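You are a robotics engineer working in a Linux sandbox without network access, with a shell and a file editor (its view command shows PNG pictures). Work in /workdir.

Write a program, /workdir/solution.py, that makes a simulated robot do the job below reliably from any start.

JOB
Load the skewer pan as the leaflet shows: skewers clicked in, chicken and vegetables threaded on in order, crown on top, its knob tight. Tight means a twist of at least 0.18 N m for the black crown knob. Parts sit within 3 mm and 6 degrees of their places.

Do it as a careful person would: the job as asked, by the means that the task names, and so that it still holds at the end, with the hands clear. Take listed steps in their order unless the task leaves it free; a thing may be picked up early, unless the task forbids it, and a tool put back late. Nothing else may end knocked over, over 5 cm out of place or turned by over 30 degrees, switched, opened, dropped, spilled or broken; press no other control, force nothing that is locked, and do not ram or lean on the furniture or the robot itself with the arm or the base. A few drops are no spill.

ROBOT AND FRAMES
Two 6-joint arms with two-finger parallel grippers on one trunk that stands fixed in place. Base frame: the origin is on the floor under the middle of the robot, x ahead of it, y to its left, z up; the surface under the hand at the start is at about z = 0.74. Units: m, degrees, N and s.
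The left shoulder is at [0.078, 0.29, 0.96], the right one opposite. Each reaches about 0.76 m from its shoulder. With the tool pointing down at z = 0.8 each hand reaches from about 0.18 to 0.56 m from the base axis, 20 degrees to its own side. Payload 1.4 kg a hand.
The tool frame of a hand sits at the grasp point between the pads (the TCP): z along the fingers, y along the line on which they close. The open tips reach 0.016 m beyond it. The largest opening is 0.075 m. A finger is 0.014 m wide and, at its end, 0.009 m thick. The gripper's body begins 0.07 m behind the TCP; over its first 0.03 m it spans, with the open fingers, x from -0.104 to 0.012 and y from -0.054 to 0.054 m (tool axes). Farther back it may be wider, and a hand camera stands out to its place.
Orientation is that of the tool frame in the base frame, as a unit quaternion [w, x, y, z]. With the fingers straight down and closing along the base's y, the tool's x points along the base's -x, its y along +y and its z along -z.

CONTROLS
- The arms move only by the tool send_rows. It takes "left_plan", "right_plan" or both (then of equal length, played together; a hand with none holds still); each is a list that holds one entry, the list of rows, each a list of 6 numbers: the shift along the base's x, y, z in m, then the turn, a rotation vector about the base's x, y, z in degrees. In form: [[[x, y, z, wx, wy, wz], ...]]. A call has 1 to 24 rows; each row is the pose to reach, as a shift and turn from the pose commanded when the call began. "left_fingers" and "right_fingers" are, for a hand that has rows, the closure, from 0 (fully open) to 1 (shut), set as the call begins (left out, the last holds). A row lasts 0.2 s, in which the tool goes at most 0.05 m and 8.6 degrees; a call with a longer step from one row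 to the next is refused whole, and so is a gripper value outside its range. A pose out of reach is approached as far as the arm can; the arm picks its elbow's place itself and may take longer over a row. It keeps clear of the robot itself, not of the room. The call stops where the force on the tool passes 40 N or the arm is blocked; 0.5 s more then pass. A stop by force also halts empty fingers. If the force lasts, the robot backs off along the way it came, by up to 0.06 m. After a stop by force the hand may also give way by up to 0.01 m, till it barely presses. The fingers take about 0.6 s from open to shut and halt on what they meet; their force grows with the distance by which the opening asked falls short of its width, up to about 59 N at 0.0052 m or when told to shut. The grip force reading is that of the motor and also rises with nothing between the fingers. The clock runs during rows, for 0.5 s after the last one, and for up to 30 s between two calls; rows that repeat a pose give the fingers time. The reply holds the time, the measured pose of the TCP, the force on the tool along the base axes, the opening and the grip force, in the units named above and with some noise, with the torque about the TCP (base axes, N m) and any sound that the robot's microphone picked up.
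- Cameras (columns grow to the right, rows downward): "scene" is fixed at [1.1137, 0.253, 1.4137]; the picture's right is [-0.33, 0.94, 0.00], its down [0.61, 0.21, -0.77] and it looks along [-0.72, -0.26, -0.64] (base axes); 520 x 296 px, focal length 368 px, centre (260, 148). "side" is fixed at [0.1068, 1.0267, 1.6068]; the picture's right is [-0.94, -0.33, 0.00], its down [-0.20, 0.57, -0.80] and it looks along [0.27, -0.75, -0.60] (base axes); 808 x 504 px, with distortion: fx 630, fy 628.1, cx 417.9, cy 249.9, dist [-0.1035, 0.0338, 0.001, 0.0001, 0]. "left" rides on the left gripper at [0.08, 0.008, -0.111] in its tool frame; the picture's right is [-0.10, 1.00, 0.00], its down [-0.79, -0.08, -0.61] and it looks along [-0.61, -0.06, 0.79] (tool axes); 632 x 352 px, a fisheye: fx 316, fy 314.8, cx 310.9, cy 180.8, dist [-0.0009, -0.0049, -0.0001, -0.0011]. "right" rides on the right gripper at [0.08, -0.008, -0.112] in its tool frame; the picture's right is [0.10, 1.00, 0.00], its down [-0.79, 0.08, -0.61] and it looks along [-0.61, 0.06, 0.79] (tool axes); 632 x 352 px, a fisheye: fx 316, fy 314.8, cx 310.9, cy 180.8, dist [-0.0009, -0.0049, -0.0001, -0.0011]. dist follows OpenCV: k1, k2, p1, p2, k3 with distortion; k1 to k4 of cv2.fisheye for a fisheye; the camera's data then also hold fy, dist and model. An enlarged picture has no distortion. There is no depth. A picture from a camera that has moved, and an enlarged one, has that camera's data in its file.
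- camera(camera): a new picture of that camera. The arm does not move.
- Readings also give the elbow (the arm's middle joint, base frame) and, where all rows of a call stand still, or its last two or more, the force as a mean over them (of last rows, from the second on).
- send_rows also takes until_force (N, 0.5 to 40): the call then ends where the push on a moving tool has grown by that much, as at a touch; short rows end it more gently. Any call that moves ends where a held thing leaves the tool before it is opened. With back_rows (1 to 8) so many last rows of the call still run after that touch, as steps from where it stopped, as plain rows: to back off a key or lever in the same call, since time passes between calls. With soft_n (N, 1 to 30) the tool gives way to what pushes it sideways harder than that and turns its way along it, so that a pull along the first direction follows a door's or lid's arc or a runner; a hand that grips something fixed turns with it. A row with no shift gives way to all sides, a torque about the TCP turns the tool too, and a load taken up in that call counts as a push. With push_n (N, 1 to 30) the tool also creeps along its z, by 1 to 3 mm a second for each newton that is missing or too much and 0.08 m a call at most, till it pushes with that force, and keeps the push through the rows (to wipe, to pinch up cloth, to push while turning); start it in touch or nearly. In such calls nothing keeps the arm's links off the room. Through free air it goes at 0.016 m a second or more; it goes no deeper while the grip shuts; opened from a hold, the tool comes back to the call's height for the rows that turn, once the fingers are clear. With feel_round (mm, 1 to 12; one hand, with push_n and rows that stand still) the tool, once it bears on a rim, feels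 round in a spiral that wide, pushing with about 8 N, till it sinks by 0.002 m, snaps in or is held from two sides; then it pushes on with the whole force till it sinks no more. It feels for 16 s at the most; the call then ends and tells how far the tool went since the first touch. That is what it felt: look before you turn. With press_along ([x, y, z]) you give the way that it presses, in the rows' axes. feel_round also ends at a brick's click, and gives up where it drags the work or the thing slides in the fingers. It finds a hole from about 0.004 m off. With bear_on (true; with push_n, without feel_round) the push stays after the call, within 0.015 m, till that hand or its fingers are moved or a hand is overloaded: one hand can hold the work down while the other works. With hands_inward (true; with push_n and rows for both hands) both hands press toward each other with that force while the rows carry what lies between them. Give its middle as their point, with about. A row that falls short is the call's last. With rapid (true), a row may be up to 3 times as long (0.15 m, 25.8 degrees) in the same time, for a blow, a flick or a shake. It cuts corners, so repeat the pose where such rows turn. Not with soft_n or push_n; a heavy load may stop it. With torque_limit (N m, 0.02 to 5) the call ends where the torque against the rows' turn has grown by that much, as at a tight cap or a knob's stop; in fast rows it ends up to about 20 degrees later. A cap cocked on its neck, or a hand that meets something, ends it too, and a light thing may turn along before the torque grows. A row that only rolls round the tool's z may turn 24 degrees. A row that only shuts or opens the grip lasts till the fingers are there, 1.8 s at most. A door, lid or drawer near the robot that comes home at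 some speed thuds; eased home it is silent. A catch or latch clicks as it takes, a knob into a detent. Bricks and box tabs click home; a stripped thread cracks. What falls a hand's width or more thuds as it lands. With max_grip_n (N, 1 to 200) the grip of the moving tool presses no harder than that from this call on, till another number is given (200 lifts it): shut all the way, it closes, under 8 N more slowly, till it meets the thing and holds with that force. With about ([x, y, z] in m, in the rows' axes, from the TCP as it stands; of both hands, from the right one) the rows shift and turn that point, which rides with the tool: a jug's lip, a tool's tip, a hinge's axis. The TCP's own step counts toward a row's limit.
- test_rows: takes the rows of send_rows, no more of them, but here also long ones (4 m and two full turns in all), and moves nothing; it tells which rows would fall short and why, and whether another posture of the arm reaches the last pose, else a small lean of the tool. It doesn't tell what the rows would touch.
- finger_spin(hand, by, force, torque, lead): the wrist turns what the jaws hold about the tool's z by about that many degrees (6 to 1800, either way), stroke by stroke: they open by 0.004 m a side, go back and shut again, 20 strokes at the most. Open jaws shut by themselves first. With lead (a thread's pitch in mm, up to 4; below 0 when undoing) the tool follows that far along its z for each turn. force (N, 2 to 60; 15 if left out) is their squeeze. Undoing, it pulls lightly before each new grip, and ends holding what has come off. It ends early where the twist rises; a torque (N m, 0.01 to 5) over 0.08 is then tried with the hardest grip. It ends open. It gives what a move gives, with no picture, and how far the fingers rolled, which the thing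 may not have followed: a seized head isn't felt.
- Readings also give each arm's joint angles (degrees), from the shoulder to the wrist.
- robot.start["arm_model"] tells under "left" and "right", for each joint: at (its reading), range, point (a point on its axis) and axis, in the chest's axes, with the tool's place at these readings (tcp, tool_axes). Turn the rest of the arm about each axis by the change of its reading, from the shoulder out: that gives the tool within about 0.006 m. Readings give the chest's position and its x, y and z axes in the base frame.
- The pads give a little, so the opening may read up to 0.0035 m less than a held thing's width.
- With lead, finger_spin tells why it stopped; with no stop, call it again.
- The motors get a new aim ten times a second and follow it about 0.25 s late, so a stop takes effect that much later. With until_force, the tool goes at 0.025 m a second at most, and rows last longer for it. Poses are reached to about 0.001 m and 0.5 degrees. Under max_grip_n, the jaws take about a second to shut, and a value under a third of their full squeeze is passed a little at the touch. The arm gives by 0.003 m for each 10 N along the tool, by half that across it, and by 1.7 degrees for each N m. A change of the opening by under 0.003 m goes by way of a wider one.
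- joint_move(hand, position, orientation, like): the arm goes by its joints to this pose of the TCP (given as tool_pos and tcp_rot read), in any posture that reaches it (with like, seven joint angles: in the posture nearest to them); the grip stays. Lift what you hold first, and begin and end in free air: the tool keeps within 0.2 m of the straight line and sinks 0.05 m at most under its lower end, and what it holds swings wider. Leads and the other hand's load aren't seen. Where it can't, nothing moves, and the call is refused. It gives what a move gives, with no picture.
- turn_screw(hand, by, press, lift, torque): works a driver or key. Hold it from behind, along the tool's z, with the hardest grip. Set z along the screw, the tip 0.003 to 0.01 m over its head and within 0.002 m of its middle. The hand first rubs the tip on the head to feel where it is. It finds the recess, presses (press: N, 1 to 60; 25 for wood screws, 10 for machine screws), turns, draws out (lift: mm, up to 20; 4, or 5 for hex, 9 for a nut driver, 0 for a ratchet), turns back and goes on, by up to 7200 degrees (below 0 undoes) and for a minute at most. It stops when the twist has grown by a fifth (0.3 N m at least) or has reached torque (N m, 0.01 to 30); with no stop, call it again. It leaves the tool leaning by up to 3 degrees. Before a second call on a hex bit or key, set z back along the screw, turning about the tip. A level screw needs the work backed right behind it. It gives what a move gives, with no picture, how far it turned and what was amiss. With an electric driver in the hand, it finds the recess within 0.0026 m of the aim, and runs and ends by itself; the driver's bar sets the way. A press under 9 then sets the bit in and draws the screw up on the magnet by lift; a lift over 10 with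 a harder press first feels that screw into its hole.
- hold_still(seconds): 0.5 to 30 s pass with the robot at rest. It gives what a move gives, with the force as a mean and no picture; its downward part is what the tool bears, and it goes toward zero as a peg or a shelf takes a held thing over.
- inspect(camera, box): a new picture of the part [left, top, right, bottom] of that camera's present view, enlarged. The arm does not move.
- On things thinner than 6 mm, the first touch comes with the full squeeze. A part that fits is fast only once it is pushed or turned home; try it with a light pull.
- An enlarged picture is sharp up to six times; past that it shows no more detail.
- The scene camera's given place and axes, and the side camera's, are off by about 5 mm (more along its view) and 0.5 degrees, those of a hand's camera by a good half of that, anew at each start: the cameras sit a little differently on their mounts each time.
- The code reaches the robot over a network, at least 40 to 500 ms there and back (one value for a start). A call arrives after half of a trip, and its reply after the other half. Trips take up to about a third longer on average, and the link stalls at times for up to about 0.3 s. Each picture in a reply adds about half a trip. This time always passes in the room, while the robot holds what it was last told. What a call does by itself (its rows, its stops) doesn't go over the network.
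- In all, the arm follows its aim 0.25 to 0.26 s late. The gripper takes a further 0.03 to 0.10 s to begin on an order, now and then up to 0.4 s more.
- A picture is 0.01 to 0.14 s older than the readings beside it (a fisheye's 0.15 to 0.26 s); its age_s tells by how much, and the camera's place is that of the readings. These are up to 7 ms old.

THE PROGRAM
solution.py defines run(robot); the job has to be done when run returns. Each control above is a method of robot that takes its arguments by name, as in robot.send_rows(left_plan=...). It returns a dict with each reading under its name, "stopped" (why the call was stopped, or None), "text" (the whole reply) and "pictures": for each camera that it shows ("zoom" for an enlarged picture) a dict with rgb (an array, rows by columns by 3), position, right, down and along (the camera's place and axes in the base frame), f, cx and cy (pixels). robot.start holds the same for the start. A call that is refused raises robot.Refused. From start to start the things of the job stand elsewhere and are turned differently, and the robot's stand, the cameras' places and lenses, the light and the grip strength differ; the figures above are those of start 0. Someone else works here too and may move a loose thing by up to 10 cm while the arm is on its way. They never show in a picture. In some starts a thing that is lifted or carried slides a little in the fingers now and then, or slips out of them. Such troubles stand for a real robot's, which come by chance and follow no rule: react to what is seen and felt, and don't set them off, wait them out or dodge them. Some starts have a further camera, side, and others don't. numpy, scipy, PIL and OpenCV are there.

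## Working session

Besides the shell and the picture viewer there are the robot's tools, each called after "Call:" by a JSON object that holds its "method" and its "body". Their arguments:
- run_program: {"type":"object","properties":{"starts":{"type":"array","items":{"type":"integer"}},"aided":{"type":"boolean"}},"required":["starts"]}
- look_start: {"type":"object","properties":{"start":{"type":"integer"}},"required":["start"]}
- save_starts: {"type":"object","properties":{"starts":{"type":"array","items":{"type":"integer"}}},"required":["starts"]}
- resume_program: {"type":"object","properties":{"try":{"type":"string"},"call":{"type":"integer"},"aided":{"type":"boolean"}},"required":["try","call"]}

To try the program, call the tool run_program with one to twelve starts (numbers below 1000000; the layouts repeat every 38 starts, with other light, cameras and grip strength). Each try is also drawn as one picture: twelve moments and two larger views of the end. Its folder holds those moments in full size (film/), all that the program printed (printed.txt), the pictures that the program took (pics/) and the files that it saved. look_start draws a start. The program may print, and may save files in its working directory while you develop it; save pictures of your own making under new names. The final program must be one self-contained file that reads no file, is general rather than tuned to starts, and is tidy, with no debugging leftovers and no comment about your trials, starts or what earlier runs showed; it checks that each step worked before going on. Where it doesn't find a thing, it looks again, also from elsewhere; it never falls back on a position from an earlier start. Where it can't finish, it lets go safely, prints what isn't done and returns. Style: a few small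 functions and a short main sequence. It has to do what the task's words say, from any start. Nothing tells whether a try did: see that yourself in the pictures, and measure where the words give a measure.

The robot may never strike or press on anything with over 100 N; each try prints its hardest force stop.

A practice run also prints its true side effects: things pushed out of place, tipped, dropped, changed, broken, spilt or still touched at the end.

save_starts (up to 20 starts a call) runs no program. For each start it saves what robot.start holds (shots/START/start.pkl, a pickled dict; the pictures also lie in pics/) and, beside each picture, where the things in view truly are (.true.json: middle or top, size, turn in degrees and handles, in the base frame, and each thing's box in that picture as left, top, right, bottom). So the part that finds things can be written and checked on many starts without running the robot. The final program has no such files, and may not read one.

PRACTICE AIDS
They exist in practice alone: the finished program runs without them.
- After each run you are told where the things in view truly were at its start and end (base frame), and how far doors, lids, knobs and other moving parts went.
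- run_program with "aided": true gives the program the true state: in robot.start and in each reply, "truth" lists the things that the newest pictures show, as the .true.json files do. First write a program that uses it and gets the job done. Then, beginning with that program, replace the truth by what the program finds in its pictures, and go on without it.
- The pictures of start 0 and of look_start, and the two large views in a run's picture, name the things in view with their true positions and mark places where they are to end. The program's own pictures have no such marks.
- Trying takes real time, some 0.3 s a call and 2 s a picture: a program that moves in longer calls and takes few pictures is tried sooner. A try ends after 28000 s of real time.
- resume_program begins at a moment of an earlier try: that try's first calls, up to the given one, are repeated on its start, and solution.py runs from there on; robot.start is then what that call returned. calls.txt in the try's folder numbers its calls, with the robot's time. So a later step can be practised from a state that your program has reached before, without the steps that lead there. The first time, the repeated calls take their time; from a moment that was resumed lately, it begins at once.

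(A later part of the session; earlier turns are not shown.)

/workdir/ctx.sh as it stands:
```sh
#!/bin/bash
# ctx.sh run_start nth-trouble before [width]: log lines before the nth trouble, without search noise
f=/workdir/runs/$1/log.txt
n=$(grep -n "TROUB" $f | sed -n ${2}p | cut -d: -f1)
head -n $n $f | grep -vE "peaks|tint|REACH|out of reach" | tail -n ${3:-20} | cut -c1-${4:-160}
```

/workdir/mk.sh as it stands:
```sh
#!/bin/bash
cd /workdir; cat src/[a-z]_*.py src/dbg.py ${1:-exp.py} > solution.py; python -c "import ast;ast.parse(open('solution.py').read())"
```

```bash
cd /workdir && cat src/g_plan.py
```

```text
# ---------------------------------------------------------------- planning

EASY_REACH, PINCH = 0.51, 0.028
# Held by its rim the pan trails: it turns by the moment of the shift about its middle, over this radius squared.
GYRATION = 0.0707
# The leans of the hand for work on the pan, and for handling at the limits of the reach as well.
WORKING_LEANS = (10, 15, 20, 5, 25, 0, 30, 35, -10, 40, 45)
LEANS = WORKING_LEANS + (-20, -25, -30, -35, 49, 52, 54)
# The edges of the box round the hand that the robot keeps away from its own body, in the tool frame.
GUARD = np.mgrid[0.021:1, -0.06:0.06:2j, -0.1:0.016:12j].reshape(3, -1).T


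class Job:
    """The arms and what is known of the table."""

    def __init__(self, robot):
        self.right, self.left = Arm(robot, "right"), Arm(robot, "left")
        self.parts, self.stacks, self.mounted, self.surveys = [], [-1, -1, -1], [], 0
        self.current, self.sounds, self.places, self.botched = None, [[], [], []], [], []

    def attend(self, index):
        """Turn to a socket: what is heard from now on comes from its skewer."""
        self.current, self.right.heard = index, self.sounds[index]

    def clicked(self, index):
        return self.sounds[index][-1:] == ["snap"]

    def missing(self):
        """How many parts of each kind are still needed and not found."""
        needed = [layer[index] for index, count in enumerate(self.stacks) for layer in LAYERS[max(count, 0):]]
        needed += ["skewer"] * self.stacks.count(-1) + [kind for kind in ("crown", "knob") if kind not in self.mounted]
        return Counter(needed) - Counter(part.kind for part in self.parts + [self.right.held] if part)

    def pan(self):
        return np.r_[self.right.state[15:17], TABLE], spin(self.right.state[17])

    def pan_shape(self, eye):
        return pan_shape(eye, self.stacks, "crown" in self.mounted)

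    def socket(self, index):
        pos, rot = self.pan()
        return pos + rot @ SOCKETS[index] + UP * SOCKET_TOP

    def next_seat(self, index):
        return self.socket(index) + UP * (COLLAR + PIECE * self.stacks[index])

    def loose(self, *kinds):
        return [part for part in self.parts if part.kind in kinds]

    def without(self, *parts):
        """The job as it would be with these parts out of the way."""
        other = copy(self)
        other.parts = [part for part in self.parts if part not in parts]
        return other

    def on_table(self, points):
        """Which of the points lie between places where parts have been seen."""
        return Delaunay(self.places).find_simplex(points[..., :2]) >= 0

    def off_board(self, points):
        """How far the points are outside the board's edge."""
        for board in self.loose("board"):
            beyond = np.abs((points - board.pos) @ board.rot)[..., :2] - BOARD[:2]
            return length(np.maximum(beyond, 0)) + np.minimum(beyond.max(-1), 0)
        return np.ones(points.shape[:-1])

    def columns(self, without=None):
        """Rows of x, y, top and radius: upright cylinders that enclose everything but the one part or stack."""
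        pos, rot = self.pan()
        columns = [(pos + rot @ [reach, 0, RIM], radius) for reach, radius in PAN_DISCS]
        columns += [(pos + UP * STUD_TOP, 0.006)] + [(arm.base + UP * 1.05, 0.06) for arm in (self.left, self.right)]
        for index, count in enumerate(self.stacks):
            columns += [(self.socket(index) + UP * SKEWER * (count >= 0), 0.006), (self.socket(index), 0.011)]
            if count > 0 and index != without:
                columns.append((self.socket(index) + UP * (COLLAR + PIECE * count), 0.025))
        return np.vstack([[[*top, radius] for top, radius in columns],
                          columns_of(part for part in self.parts if part is not without)])


@lru_cache
def hand_points(gap):
    """Points on the fingers, the body, the motor and the camera, in the tool frame."""
    points = []
    for z in np.linspace(-0.06, 0.016, 9):
        width = np.interp(z, [-0.052, -0.04, -0.02, 0, 0.016], [0.1, 0.07, 0.04, 0.02, 0.007])
        for y in gap / 2, gap / 2 + np.interp(z, [-0.06, 0, 0.016], [0.026, 0.011, 0.007]):
            points += [(x, side * y, z) for x in np.linspace(-width, 0.007, int(width / 0.009) + 2) for side in (-1, 1)]
    body = np.mgrid[-0.104:0.01:15j, -0.042:0.042:11j, -0.087:-0.067:2j].reshape(3, -1).T
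    motor = [ring(np.array([-0.044, 0, z]), 0.032, 12)[:, 0] for z in (-0.11, -0.14, -0.17)]
    stalk = line([-0.01, 0, -0.114], [0.08, 0, -0.114], 11)[:, 0]
    camera = np.mgrid[-0.014:0.014:4j, -0.022:0.022:6j, -0.014:0.014:2j].reshape(3, -1).T @ turn([0, 0.656, 0])
    return np.vstack([points, body, *motor, stalk, camera + [0.09, 0, -0.122]])


def clearance(pos, rot, gap, columns, sight=None):
    """How far the hand stays from the cylinders, from the robot's beam and, but for the fingertips, from the table.

    With sight, a point, the cylinders must also keep clear of the camera's view of it.
    """
    local = hand_points(gap)
    points = local @ rot.T + pos
    x, _, z = np.vstack([points, GUARD @ rot.T + pos]).T
    beam = np.hypot(np.maximum(x - BEAM[0], 0), np.maximum(np.maximum(BEAM[1] - z, z - BEAM[2]), 0)).min()
    room = min(np.interp(beam, [0.014, 0.024, 0.04], [0, 0.003, 0.015]), points[local[:, 2] < -0.03, 2].min() - TABLE - 0.008)
    if sight is not None:
        lens = pos + rot @ [0.08, 0, -0.112]
        points = np.vstack([points, np.linspace(lens, sight + 0.04 * unit(lens - sight), 20) + UP * 0.01])
    near = columns[length(columns[:, :2] - pos[:2]) < 0.19 + columns[:, 3]].T[..., None]
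    x, y, z = points.T
    return np.maximum(np.hypot(x - near[0], y - near[1]) - near[3], z - near[2]).min(initial=room)


def grasp_point(part, rot):
    """Where the TCP takes hold of a part.

    A skewer is taken so far down that the camera sees its foot, and food at the limits of the reach with the very tips.
    """
    depth = np.interp(lean_of(rot), [20, 30, 40], [0.053, 0.06, 0.075])
    height = {"skewer": SKEWER - depth, "crown": 0.016, "knob": 0.0185}.get(part.kind, PIECE / 2)
    short = (part.kind in FOOD) * np.interp(lean_of(rot), [-20, -12, 46, 49], [0.0045, 0, 0, 0.0045])
    return part.pos + part.rot[:, 2] * height + UP * short - (PADS + short) * rot[:, 2]


def opening_for(part, rot=attitude(0, 0)):
    return min(2 * part.size()[0] + np.interp(lean_of(rot), [-20, -12], [0.018, 0.024]), OPENING)


def approach(arm, part, rot):
    """The poses on the way to a part: to look at it, above it, and at it."""
    grasp, top = grasp_point(part, rot), part.middle()[2] + part.extent()
    above = grasp + way_out(rot) * (top + 0.035 - grasp[2])
    return [viewpoint(arm, part.pos + UP * 0.02, rot, top + 0.06, 18), (above, rot), (grasp, rot)]


def taking(job, arm, part):
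    """A leg is a function that gives for an attitude the poses to reach and the room that they leave.

    This one takes a part: squarely, with no finger on the board's edge, and not in a way that has failed before.
    """
    def leg(rot):
        poses, gap = approach(arm, part, rot), opening_for(part, rot)
        rooms = [np.interp(abs(rot[:, 1] @ part.rot[:, 2]), [0.13, 0.25, 0.45], [0.015, 0.004, 0])]
        rooms += [0.002 for axes in botched if np.trace(axes.T @ rot) > 2.85]
        if job.off_board(part.pos) > 0.015:
            tips = poses[2][0] + np.array([[0, gap / 2 + 0.005, 0.012], [0, -gap / 2 - 0.005, 0.012]]) @ rot.T
            rooms.append(max(job.off_board(tips).min() - 0.004, 0.004))
        return poses, min(rooms + [clearance(*pose, gap, columns) for pose in poses[::2] if min(rooms) > 0])

    columns = job.columns(without=part)
    botched = [rot for pos, rot in job.botched if length((pos - part.pos) * FLAT) < 0.025]
    return leg


def putting(job, part, seat, top, without=None):
    """The leg that brings a part down on a seat, with the TCP coming from the height top, and the seat in view."""
    def leg(rot):
        pos = grasp_point(Part(part.kind, seat), rot)
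        poses = [(at_height(pos, top), rot), (pos, rot)]
        poses += [swung(seat, *pose, angle) for pose in poses for angle in (-30, 35) if part.kind == "knob"]
        room = clearance(pos, rot, opening_for(part) - 0.004, columns, seat)
        steepness = np.interp(lean_of(rot), [-20, -5, 30, 45], [0.006, 0.015, 0.015, 0.005])
        return poses, min(room, steepness)

    columns = job.columns(without)
    return leg


def clutching(job, hold, side=0.0, shift=ORIGIN, twist=0.0):
    """The leg that grips the pan or a skewer in it, so far to the side of hold, and then moves the pan."""
    def leg(rot):
        point = hold + side * rot[:, 1]
        pos, others = point - PADS * rot[:, 2], columns[length(columns[:, :2] - point[:2]) > columns[:, 3]]
        last = swung(middle + shift, pos + shift, rot, twist)
        trail = np.cross(spin(twist / 2) @ (point - middle), shift)[2] / GYRATION ** 2
        room = np.interp(abs(trail - np.radians(twist)), [0.1, 0.3], [0.015, 0])
        room = room and min(room, clearance(pos, rot, PINCH, others), clearance(*last, PINCH, loose))
        return [(pos, rot), (pos + UP * 0.06, rot), last, (last[0] + UP * 0.04, last[1])], room

    middle, columns = job.pan()[0], job.columns()
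    loose = columns[length(columns[:, :2] - middle[:2]) > 0.101]
    return leg


def best_heading(arm, point, lean, leg):
    """Of the attitudes with this lean, the one in which a leg is roomiest and well within reach; and its rating."""
    rated, best = [], (0.0, None)
    for swerve in np.arange(-105, 120, 15) - bearing(point - arm.base) % 15:
        rot = attitude(bearing(point - arm.base) + swerve, lean)
        poses, room = leg(rot)
        rated.append((min(room, 0.015) * (1 - 0.002 * abs(swerve)), swerve, rot, poses))
    for rating, _, rot, poses in sorted(rated, reverse=True):
        if rating > best[0]:
            postures = list(takewhile(lambda q: q is not None, (arm.solve(*pose, arm.middle, bend=27) for pose in poses)))
            rating *= len(postures) == len(poses) and np.interp(min(q[2] for q in postures), [27, 34, 54], [0.15, 0.2, 1])
            best = (rating, rot) if rating > best[0] else best
    return best


def plan(arm, *stages, leans=LEANS):
    """The rating and the first attitude of the best way through stages, each a point and a leg.

    All stages lean alike, so that a part stays level. The attitude is None if there is no way.
    """
    best = 0.0003, None
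    for lean in leans:
        found = []
        for point, leg in stages:
            if best[0] < 0.011 and all(rating > 1.15 * best[0] for rating, _ in found):
                found.append(best_heading(arm, point, lean, leg))
        if found and (rating := min(rating for rating, _ in found)) > 1.15 * best[0]:
            best = rating, found[0][1]
    return best


def best_take(job, part):
    """The rating and the attitude of the best way for either hand to take a part, and that hand's arm."""
    options = [(*plan(arm, (part.pos, taking(job, arm, part))), arm) for arm in (job.left, job.right)]
    return max(options, key=lambda option: option[0])


def room_at(points, columns):
    """How far each point is from the nearest cylinder, seen from above."""
    return (length(points[..., None, :2] - columns[:, :2]) - columns[:, 3]).min(-1, initial=1.0)


def free_spots(job, part, goal, avoid=np.zeros((0, 4))):
    """Some places near a goal where the part can be laid flat."""
    grid = np.mgrid[BEAM[0] + 0.08:0.7:0.01, -0.5:0.5:0.01, TABLE:1].reshape(3, -1).T
    radius = 0.07 if part.kind == "crown" else 0.025
    room = room_at(grid, np.vstack([job.columns(part), avoid])) - radius
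    usable, spots = (room > 0.02) & (np.abs(job.off_board(grid)) > radius + 0.012) & job.on_table(grid), []
    for spot in grid[usable][np.argsort((length(grid - goal) - 2 * np.minimum(room, 0.05))[usable])]:
        if len(spots) < 8 and all(length(spot - other) > 0.04 for other in spots):
            spots.append(spot + UP * BOARD[2] * (job.off_board(spot) < 0))
    return spots


def pan_track(job, shift, twist):
    """Cylinders that cover the ground which the pan and its handle sweep, in the order of the move."""
    pos, rot = job.pan()
    return np.array([[*(pos + shift * share + spin(twist * share) @ rot[:, 0] * reach), radius]
                     for share in np.linspace(0.2, 1, 7) for reach, radius in PAN_DISCS])


def remoteness(job, shift, twist):
    """How far beyond easy reach the pan would be after a move; a socket behind the post makes it worse."""
    out = (job.pan()[0] + shift - job.right.base) * FLAT
    aside = (job.right.state[17] + twist + bearing(SOCKETS[0]) - bearing(out) + 60) % 120 - 60
    return np.interp(length(out) + 0.07 * (1 - abs(aside) / 60) - EASY_REACH, [0, 0.04, 1], [0, 0.04, 2])


def pan_moves(job):
    """The moves that bring the pan into easier reach, best first: shift, twist and the small parts in its way."""
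    pos, small, fixed = job.pan()[0], job.loose("knob", *FOOD), columns_of(job.loose("block", "crown"))
    ways = towards(bearing(job.right.base - pos) + np.arange(-90, 91, 7.5))
    shifts = (np.arange(0.01, 0.22, 0.01)[:, None, None] * ways).reshape(-1, 3)
    shifts, moves, staying = shifts[job.on_table(pos + shifts + 0.05 * unit(shifts))], {}, remoteness(job, ORIGIN, 0) - 0.015
    for shift, twist in product(shifts, range(-45, 46, 15)):
        cost = remoteness(job, shift, twist) + 0.05 * length(shift) + 0.015 * (twist != 0) + 0.0002 * abs(twist)
        if length(shift) > 0.00085 * abs(twist) and cost < (best := moves.get(twist, [staying])[0]):
            track = pan_track(job, shift, twist)
            if (np.minimum(room_at(track, fixed), job.off_board(track[:, :3])) - track[:, 3]).min() > 0.008:
                blockers = [part for part in small
                            if min(room_at(part.pos, track), room_at(part.pos, track[-4:]) - 0.015) < part.size()[0] + 0.012]
                if cost + 0.008 * len(blockers) < best:
                    moves[twist] = cost + 0.008 * len(blockers), shift, twist, blockers
    return [move[1:] for move in sorted(moves.values(), key=lambda move: move[0])]


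def towing(job, shift, twist):
    """The rating, attitude and leg of the best hold for a move of the pan: by its post, or by its rim to turn it."""
    middle = job.pan()[0]
    holds = [(middle + UP * 0.013, side) for side in (-0.098, 0.098)] if twist else [(middle + UP * 0.118, 0.0)]
    legs = [clutching(job, *hold, shift, twist) for hold in holds]
    return max(((*plan(job.right, (middle, leg)), leg) for leg in legs), key=lambda option: option[0])
```

```bash
cd /workdir && ./ctx.sh 043_start85 1 16 170 | grep -vE 'DRIFT|peaks'; echo; ./ctx.sh 043_start88 2 24 150 | grep -vE 'DRIFT|peaks'; echo; ./ctx.sh 043_start84 1 22 150 | grep -vE 'DRIFT|peaks'
```

```text
  [86] pan 0.67 [ 541.7 -229.5  739.8] [ -0.0   0.0 -38.2]
  votes [3.5 0.2 0.6] t 210.2 p [ 397.0 -240.3  999.5] F [9.6, -0.5, 3.7] gap 0.0299 []
  found [ 541.8 -229.1  740.0] -38.2 t 210.2 p [ 397.0 -240.3  999.5] F [9.6, -0.5, 3.7] gap 0.0299 []
STEP skewer 2 210.2
plan skewer 10.3 [(35, 60)]
  [87] skewer 0.98 [ 394.7 -234.0  773.2] [-0.4  0.2 -0.0]
  grasp t 227.6 err [ -97.0 -153.8  115.2] [ 0.4  0.3 -0.1] F [1.9, 0.2, 2.5] gap 0.0299 []
  [88] skewer 0.89 [ 397.9 -231.9  773.6] [-1.1  0.3 -0.0]
  grasp t 233.0 err [-5.1 -0.8  9.3] [0.3 0.4 0.1] F [0.2, -1.1, 4.0] gap 0.0299 []
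  [89] skewer 0.96 [ 398.6 -230.4  771.8] [-0.7  0.3 -0.0]
  grasp t 235.7 err [-1.5 -1.8 12.3] [-0.2 -0.0 -0.3] F [0.2, -1.7, 3.5] gap 0.0299 []
  [90] skewer 0.94 [ 398.4 -230.3  770.5] [-0.6  0.2 -0.0]
  grasp t 237.6 err [4.1 0.4 4.6] [ 0.2 -0.9 -0.0] F [-0.3, -1.0, 5.7] gap 0.0299 []
  [91] skewer 0.91 [ 398.7 -229.7  770.5] [-0.3 -0.1 -0.0]
  grasp t 239.5 err [11.9  1.4  5.5] [ 0.6 -3.1  0.1] F [0.2, -1.7, 8.5] gap 0.0299 []
TROUBLE Looking again, as the fingers do not get round the skewer

  [286] pan 0.58 [ 518.7 -172.1  740.9] [  0.1  -0.1 -85.4]
  [287] carrot 0.70 [ 580.3 -167.2  795.1] [0.2 0.0 0.0]
  [288] face 0.64 [ 580.7 -166.9  795.8] [ 0.2 -1.5  0.0]
  seated True 0.67 [0.8 0.3 1.3] t 858.4 p [ 512.8 -175.4  948.1] F [15.9, 4.0, 4.5] gap 0.0532 []
STEP courgette on skewer 3 858.4
plan pass left [(10, -30)]
  [289] courgette 0.91 [303.4 313.5 742.2] [  0.5 -19.1  -0.5]
  [290] face 0.73 [302.8 312.9 742.8] [  0.6 -19.9  -0.5]
  grasp t 879.0 err [ 12.3 -12.5  71.8] [-0.2 -0.2 -0.4] F [-0.8, 0.4, 3.3] gap 0.0676 []
  [291] courgette 0.88 [302.8 313.9 742.3] [  0.1 -19.4  -0.4]
  [292] face 0.80 [302.9 313.4 742.6] [  1.7 -20.1  -0.7]
  grasp t 883.6 err [-1.5 -1.0 10.4] [-0.3  0.3  0.1] F [-0.1, 2.5, 4.8] gap 0.0676 []
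  [293] courgette 0.84 [303.3 313.9 742.3] [  1.7 -19.4  -0.7]
  [294] face 0.86 [303.4 313.6 742.6] [  2.5 -20.2  -0.8]
  grasp t 886.0 err [-2.1 -1.1  6.0] [0.3 0.1 0.0] F [-0.5, -0.6, 14.2] gap 0.0674 []
  [295] courgette 0.83 [303.5 314.3 742.0] [  2.4 -19.6  -0.8]
  [296] face 0.84 [303.5 314.1 742.4] [  2.9 -20.4  -0.9]
  grasp t 888.3 err [-2.1 -1.2  5.9] [0.5 0.1 0.1] F [-1.4, -3.2, 20.8] gap 0.0673 []
  lifted t 892.6 p [301.6 320.5 800.2] F [-1.1, -1.0, -4.7] gap 0.0447 []
plan put [360.0 170.0 750.0] [(10, -30)]
   SOUND 463 ['stopped in row 8 (left hand): the held thing left the tool; the commanded pose is now the measured one']
TROUBLE Looking again, as the left arm was stopped: stopped in row 8 (left hand): the held thing left the tool; the commanded pose is now the measured

  [1] spot 0.54 [ 470.8 -113.7  714.0] [-1.3  3.8 32.7]
  [2] spot 0.44 [ 448.8 -106.5  730.9] [ 1.1 -0.8 20.6]
  [3] pan 0.34 [ 446.9 -108.5  736.6] [-0.2  1.8 22.5]
  [4] pan 0.32 [ 459.7 -107.0  742.3] [-0.1 -0.5 22.2]
  [5] pan 0.28 [ 455.6 -104.7  742.7] [ 0.2 -1.2 22.2]
  [6] pan 0.35 [ 453.1 -107.0  739.1] [ 0.1  0.1 21.7]
TROUBLE Looking again, as the pan is not found
```

```bash
cd /workdir && cat src/f_search.py; sed -n '/^def board_shape/,$p' src/d_shapes.py
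```

```text
# ---------------------------------------------------------------- searching

CELL = 0.002
# Height of the outline to search for, the turn after which it repeats, and the radius of a close look.
HARDWARE = {"board": (BOARD[2], 180, None), "block": (BLOCK_TOP, 180, 0.08), "crown": (0.004, 120, 0.08),
            "knob": (KNOB, 60, 0.03)}
# Radius and depth under its top of the rings on which a piece of food shows its colours.
TINT_RINGS = [(0.007, 0), (0.011, 0), (0.015, 0.002), (0.018, 0.006), (0.021, 0.008)]


def blurred(image, width):
    return cv2.blur(image.astype(np.float32), (int(width / CELL) | 1,) * 2)


class Chart:
    """A view redrawn as a map of a level plane, as far as the camera looks down steeply on it."""

    def __init__(self, view, height, reach=0.36):
        steps = np.arange(-reach, reach, CELL)
        self.points = at_height(view.pos, TABLE + height) + np.stack(np.meshgrid(steps, steps, 0), -1)[:, :, 0]
        pixels = view.pixels(self.points)
        self.clear = sample(view.clear, pixels) * (length((self.points - view.pos) * FLAT) < reach)
        self.rgb, self.height = sample(view.rgb, pixels).astype(np.float32), height
        self.grey = np.median(self.rgb[self.clear > 0.5], 0) + 1
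        even = (self.rgb / self.grey).astype(np.float32)
        self.light = even.max(-1)
        self.colour = np.ptp(even, axis=-1) / (self.light + 0.3) * self.clear
        soft = cv2.GaussianBlur(np.sqrt(self.rgb * 128), (0, 0), 0.8)
        self.slopes = [cv2.Sobel(soft, -1, dx, 1 - dx) * 0.25 for dx in (1, 0)]
        self.rough = length(np.dstack(self.slopes))

    def peaks(self, score, least, count):
        """The cells of the highest local maxima."""
        rows, columns = np.nonzero((score >= cv2.dilate(score, np.ones((15, 15)))) & (score > least))
        return sorted(zip(rows, columns), key=lambda cell: -score[cell])[:count]

    def matches(self, shape, period, weight, least):
        """The likeliest poses of a shape that repeats after period degrees, where the weight allows it."""
        edges, (gx, gy), size, maps = shape(UP + 0.001), self.slopes, len(self.clear), []
        edges = edges[np.abs(edges[:, 0, 2] - self.height) < 0.005]
        for nx, ny, _ in towards(np.arange(90.0, 270, 15)).astype(np.float32):
            across = np.maximum(length(gx * nx + gy * ny) - 1.5 * length(gy * nx - gx * ny), 0)
            maps.append(np.pad(cv2.dilate(across / (across + 8) * self.clear, np.ones((2, 2))), 100))
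        best, angles = 0 * self.clear, 0 * self.clear
        for angle in np.arange(0, period, 0.25 / length(edges[:, 0] * FLAT).max()):
            spots, ways = (edges @ spin(angle).T).transpose(1, 2, 0)
            cells = zip(np.rint(bearing(ways) / 15).astype(int) % 12, *np.rint(spots[:2] / CELL).astype(int) + 100)
            score = sum(maps[way][y:y + size, x:x + size] for way, x, y in cells) / len(edges) * np.clip(weight, 0, 1)
            best, angles = np.maximum(best, score), np.where(score > best, angle, angles)
        trace_peaks(self, shape, best)
        return [(at_height(self.points[cell], TABLE), spin(angles[cell])) for cell in self.peaks(best, least, 2)]

    def holes(self):
        """Where there are even, coloured discs with a dark middle."""
        def around(image, radius):
            return [np.roll(image, tuple(shift), (0, 1))
                    for shift in np.rint(towards(np.arange(0, 360, 30.0))[:, :2] * radius / CELL).astype(int)]

        rim = np.sort(around(cv2.blur(self.light * self.clear, (2, 2)), 0.01), 0)[1]
        depth = (rim - cv2.GaussianBlur(self.light, (0, 0), 0.7)) / (rim + 0.3) * self.clear
        colour = np.mean(around(self.colour, 0.01) + around(self.colour, 0.016), 0)
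        return [self.points[cell] for cell in self.peaks(depth * np.minimum(colour / 0.07, 1), 0.24, 14)]


def kind_of(view, top, grey):
    """Which food has its hole at this point, by its strongest tints; None if it is like none."""
    pixels = view.pixels(np.vstack([ring(top - UP * depth, radius, 24)[:, 0] for radius, depth in TINT_RINGS]))
    pixels = pixels[sample(view.clear, pixels) > 0.5]
    if len(pixels) < 40:
        return None
    red, yellow = np.percentile(-np.diff(np.log((sample(view.rgb, pixels) + 5.0) / grey ** 0.8)), 95, axis=0)
    trace_tint(red, yellow)
    if yellow < 0.24:
        return "chicken" if red > 0.14 else None
    if red < 0.2 and yellow < 0.8:
        return "courgette"
    return "squash" if yellow > 2.8 * red else "carrot"


def looks_like(view, part, grey):
    return kind_of(view, part.middle() + UP * PIECE / 2, grey) == part.kind


def spot_pan(job, view, *guesses):
    """The pan's position and, but for a third of a turn, its axes, if it is anywhere in the view."""
    def shape(eye):
        tops = [(socket + UP * (SOCKET_TOP + COLLAR + PIECE * (count - 1)), LAYERS[count - 1][index])
                for index, (socket, count) in enumerate(zip(SOCKETS, job.stacks)) if count > 0]
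        return np.vstack([job.pan_shape(eye)] + [shifted(food_shape(eye - seat, kind), seat) for seat, kind in tops])

    chart, fits = Chart(view, RIM), [(None, None, 0.4)]
    matches = chart.matches(rim_shape, 1, 1.5 * blurred((chart.light < 0.8) * chart.clear, 0.12), 0.22)
    for guess in [pos for pos, _ in matches] + list(guesses):
        pos, rot, support = locate(view, rim_shape, guess, np.eye(3), [0.012, 0.012, 0.008, 2, 2, 0.01])
        if support > 0.25:
            fits += [locate(view, shape, pos, rot @ spin(angle), [0.003] * 3 + [1.5, 1.5, 4])
                     for angle in job.right.state[17] + np.arange(-60, 60, 10)]
    pos, rot, support = max(fits, key=lambda found: found[2])
    if pos is not None: trace("spot", view, shape, pos, rot, support)
    return None if pos is None else (pos, rot)


def spot_food(job, arm, view):
    chart = Chart(view, PIECE + 0.005)
    arm.grey = chart.grey
    for top in chart.holes():
        if room_at(top, columns_of(job.loose("block", *FOOD))) > 0.008:
            close = arm.look(top, 0.04)
            part = Part(kind_of(close, top, arm.grey), top - UP * PIECE)
            if part.kind and measure(close, part, 0.003, 15) and part.support > 0.55 and part.tilt() < 38:
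                job.parts.append(part)


def likeness(job, chart, kind):
    """For each cell, whether the colours and the things already known allow it to be the middle of such a part."""
    if kind == "board":
        return 1.5 * blurred((chart.light > 1.15) * chart.clear, 0.1)
    weight = 8 * blurred(chart.colour, 0.04) - 0.4 if kind == "block" else 1.6 - 10 * blurred(chart.colour, 0.03)
    if kind == "knob":
        weight = np.min([weight, 2.2 - 1.5 * blurred(chart.light, 0.02), 1.8 - blurred(chart.rough, 0.014) / 6], 0)
    return weight * (room_at(chart.points, job.columns(*job.loose(kind))) > 0.008)


def spot_hardware(job, arm, view, kind):
    """Look for a part of which there is one, and keep the most convincing sighting."""
    (height, period, radius), best = HARDWARE[kind], max([0.42] + [part.support for part in job.loose(kind)])
    chart = Chart(view, height)
    for pos, rot in chart.matches(Part(kind, ORIGIN).shape, period, likeness(job, chart, kind), 0.35) if best < 0.7 else []:
        close = arm.look(pos + UP * height, radius) if radius else view
        for along in (0, -0.02, 0.02) if kind == "block" else (0,):
            part = Part(kind, pos + rot[:, 1] * along, rot)
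            measure(close, part, 0.005 if kind == "block" else 0.003, 1)
            part.support *= sample(close.clear, close.pixels(part.shape(UP + 0.001)[:, 0] @ part.rot.T + part.pos)).mean()
            if part.support > best:
                job.parts, best = [other for other in job.parts if other.kind != kind] + [part], part.support


def skewer_at(arm, hole):
    """The skewer that stands in a hole, if one is seen there."""
    part = Part("skewer", hole)
    return part if measure(arm.look(hole + UP * 0.05, 0.08), part, 0.002, 1) and part.support > 0.5 else None


def spot_skewers(job, arm, view):
    for block in job.loose("block") if job.missing()["skewer"] else []:
        for hole in block.pos + BLOCK_HOLES @ block.rot.T + UP * BLOCK_TOP:
            unknown = all(length((other.pos - hole) * FLAT) > 0.025 for other in job.loose("skewer"))
            if unknown and view.shows(hole) and (part := skewer_at(arm, hole)):
                job.parts.append(part)
def board_shape(eye):
    return rectangle(BOARD, 140)


def crown_shape(eye):
    """The crown with its eyelets where the pan has its sockets."""
    parts = [ring(UP * HUB, 0.0125, 24), ring(UP * HUB, 0.0036, 8)]
    for eyelet in SOCKETS:
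        out, level = unit(eyelet), UP * 0.004
        parts += [ring(eyelet + level, 0.009, 12, bearing(out) - 130, bearing(out) + 130), ring(eyelet + level, 0.004, 8)]
        parts += [line(0.016 * out + side, 0.052 * out + side, 6) for side in level + [[1], [-1]] * np.cross(UP, out) * 0.006]
    return in_sight(np.vstack(parts), eye, [(UP * HUB, 0.0125, HUB)])


def knob_shape(eye):
    """The knob's silhouette, with one of its six lobes along x."""
    angles = np.arange(-3.0, 360, 6)
    outline = towards(angles) * (0.01595 + 0.00075 * np.cos(np.radians(6 * angles)))[:, None]
    edges = np.vstack([line(first, last, 1) for first, last in zip(outline, outline[1:])])
    edges[:, 0, 2] = KNOB - 0.0106 * (edges[:, 0] @ (eye * FLAT) > 0.0003)
    neck = in_sight(ring(ORIGIN, 0.0082, 8, bearing(eye) - 60, bearing(eye) + 60), eye, [(UP * KNOB, 0.017, 0.0106)])
    return np.vstack([edges, neck])


def face_shape(eye, kind):
    """The exact edges of a piece of food on the side towards the eye: its hole, and its cut face if that is round."""
    side, middle = np.sign(eye[2] - PIECE / 2), UP * PIECE / 2
    face = middle + side * middle
    bore = ring(face - side * UP * 0.0018, 0.0037, 12, bearing(eye) + 70, bearing(eye) + 290)
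    return np.vstack([ring(face, 0.0055, 16), bore] + [ring(face, FOOD[kind][0], 30)] * (kind != "chicken"))


def edge_on(eye):
    """Whether the faces of a piece of food are seen at too flat an angle to be of use."""
    return abs(eye[2] - PIECE / 2) < PIECE / 2 + 0.12 * length(eye)


def food_shape(eye, kind):
    face, belly, rounding = FOOD[kind]
    profile = np.array([[face, PIECE], [belly, PIECE - rounding], [belly, rounding], [face, 0]])
    out, sight = towards(np.arange(0, 360, 12.0)), unit(eye - UP * PIECE / 2)
    normals = unit(out * abs(sight[2]) - np.sign(sight[2]) * np.outer(out @ sight, UP))
    radius, height = profile[np.argmax(np.c_[length(normals * FLAT), normals[:, 2]] @ profile.T, 1)].T
    outline = np.stack([out * radius[:, None] + np.outer(height, UP), unit(np.cross(normals, sight))], 1)
    if edge_on(eye):
        return np.vstack([outline, flanks(eye, ORIGIN, profile[1:3], 7)])
    top = UP * PIECE * (sight[2] > 0)
    return np.vstack([outline, flanks(eye, ORIGIN, profile[1:3], 3), ring(top, 0.0042, 8),
                      ring(top, face, 12, bearing(eye) - 90, bearing(eye) + 90)])


class Part:
    """A loose part: its kind, the middle of its underside and its axes."""

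    def __init__(self, kind, pos, rot=np.eye(3)):
        self.kind, self.pos, self.rot, self.support = kind, pos, rot, 0.0

    def shape(self, eye):
        if self.kind in FOOD:
            return food_shape(eye, self.kind)
        return {"skewer": skewer_shape, "block": block_shape, "board": board_shape, "crown": crown_shape,
                "knob": knob_shape}[self.kind](eye)

    def size(self):
        """Radius and height of what the fingers take hold of."""
        if self.kind in FOOD:
            return FOOD[self.kind][1], PIECE
        return {"skewer": (0.003, SKEWER), "crown": (0.0125, HUB), "knob": (0.016, KNOB)}[self.kind]

    def middle(self):
        return self.pos + self.rot[:, 2] * self.size()[1] / 2

    def tilt(self, rot=np.eye(3)):
        """How far it is from upright, also if turned by rot; food is the same either way up."""
        up = rot[2] @ self.rot[:, 2]
        return np.degrees(np.arccos(min(abs(up) if self.kind in FOOD else up, 1)))

    def extent(self, rot=np.eye(3)):
        """How far it reaches above and below its middle, also if turned by rot."""
        (radius, height), tilt = self.size(), np.radians(self.tilt(rot))
        return radius * np.sin(tilt) + height / 2 * abs(np.cos(tilt))

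    def columns(self):
        """Upright cylinders (centre of the top, radius) that enclose it."""
        if self.kind == "board":
            return []
        if self.kind == "block":
            return [(self.pos + self.rot @ [x, y, BLOCK_TOP], 0.018) for x in (-0.013, 0.013) for y in np.linspace(-0.053, 0.053, 5)]
        columns = [(self.middle() + UP * self.extent(), max(self.size()[0], 0.006))]
        return columns + [(self.pos + UP * 0.004, 0.071)] * (self.kind == "crown")


def columns_of(parts):
    """Rows of x, y, top and radius: upright cylinders that enclose the parts."""
    return np.reshape([[*top, radius] for part in parts for top, radius in part.columns()], (-1, 4))
```

```bash
cd /workdir && sed -i '/def trace_drift/,+1d' src/dbg.py && ./mk.sh && python -m pyflakes solution.py 2>/dev/null | head; cp -r src src_044; rm -rf runs/042_*/pics runs/041_*; df -h . | tail -1
```

```text
/dev/vda        252G  5.3G   76G   7% /
```

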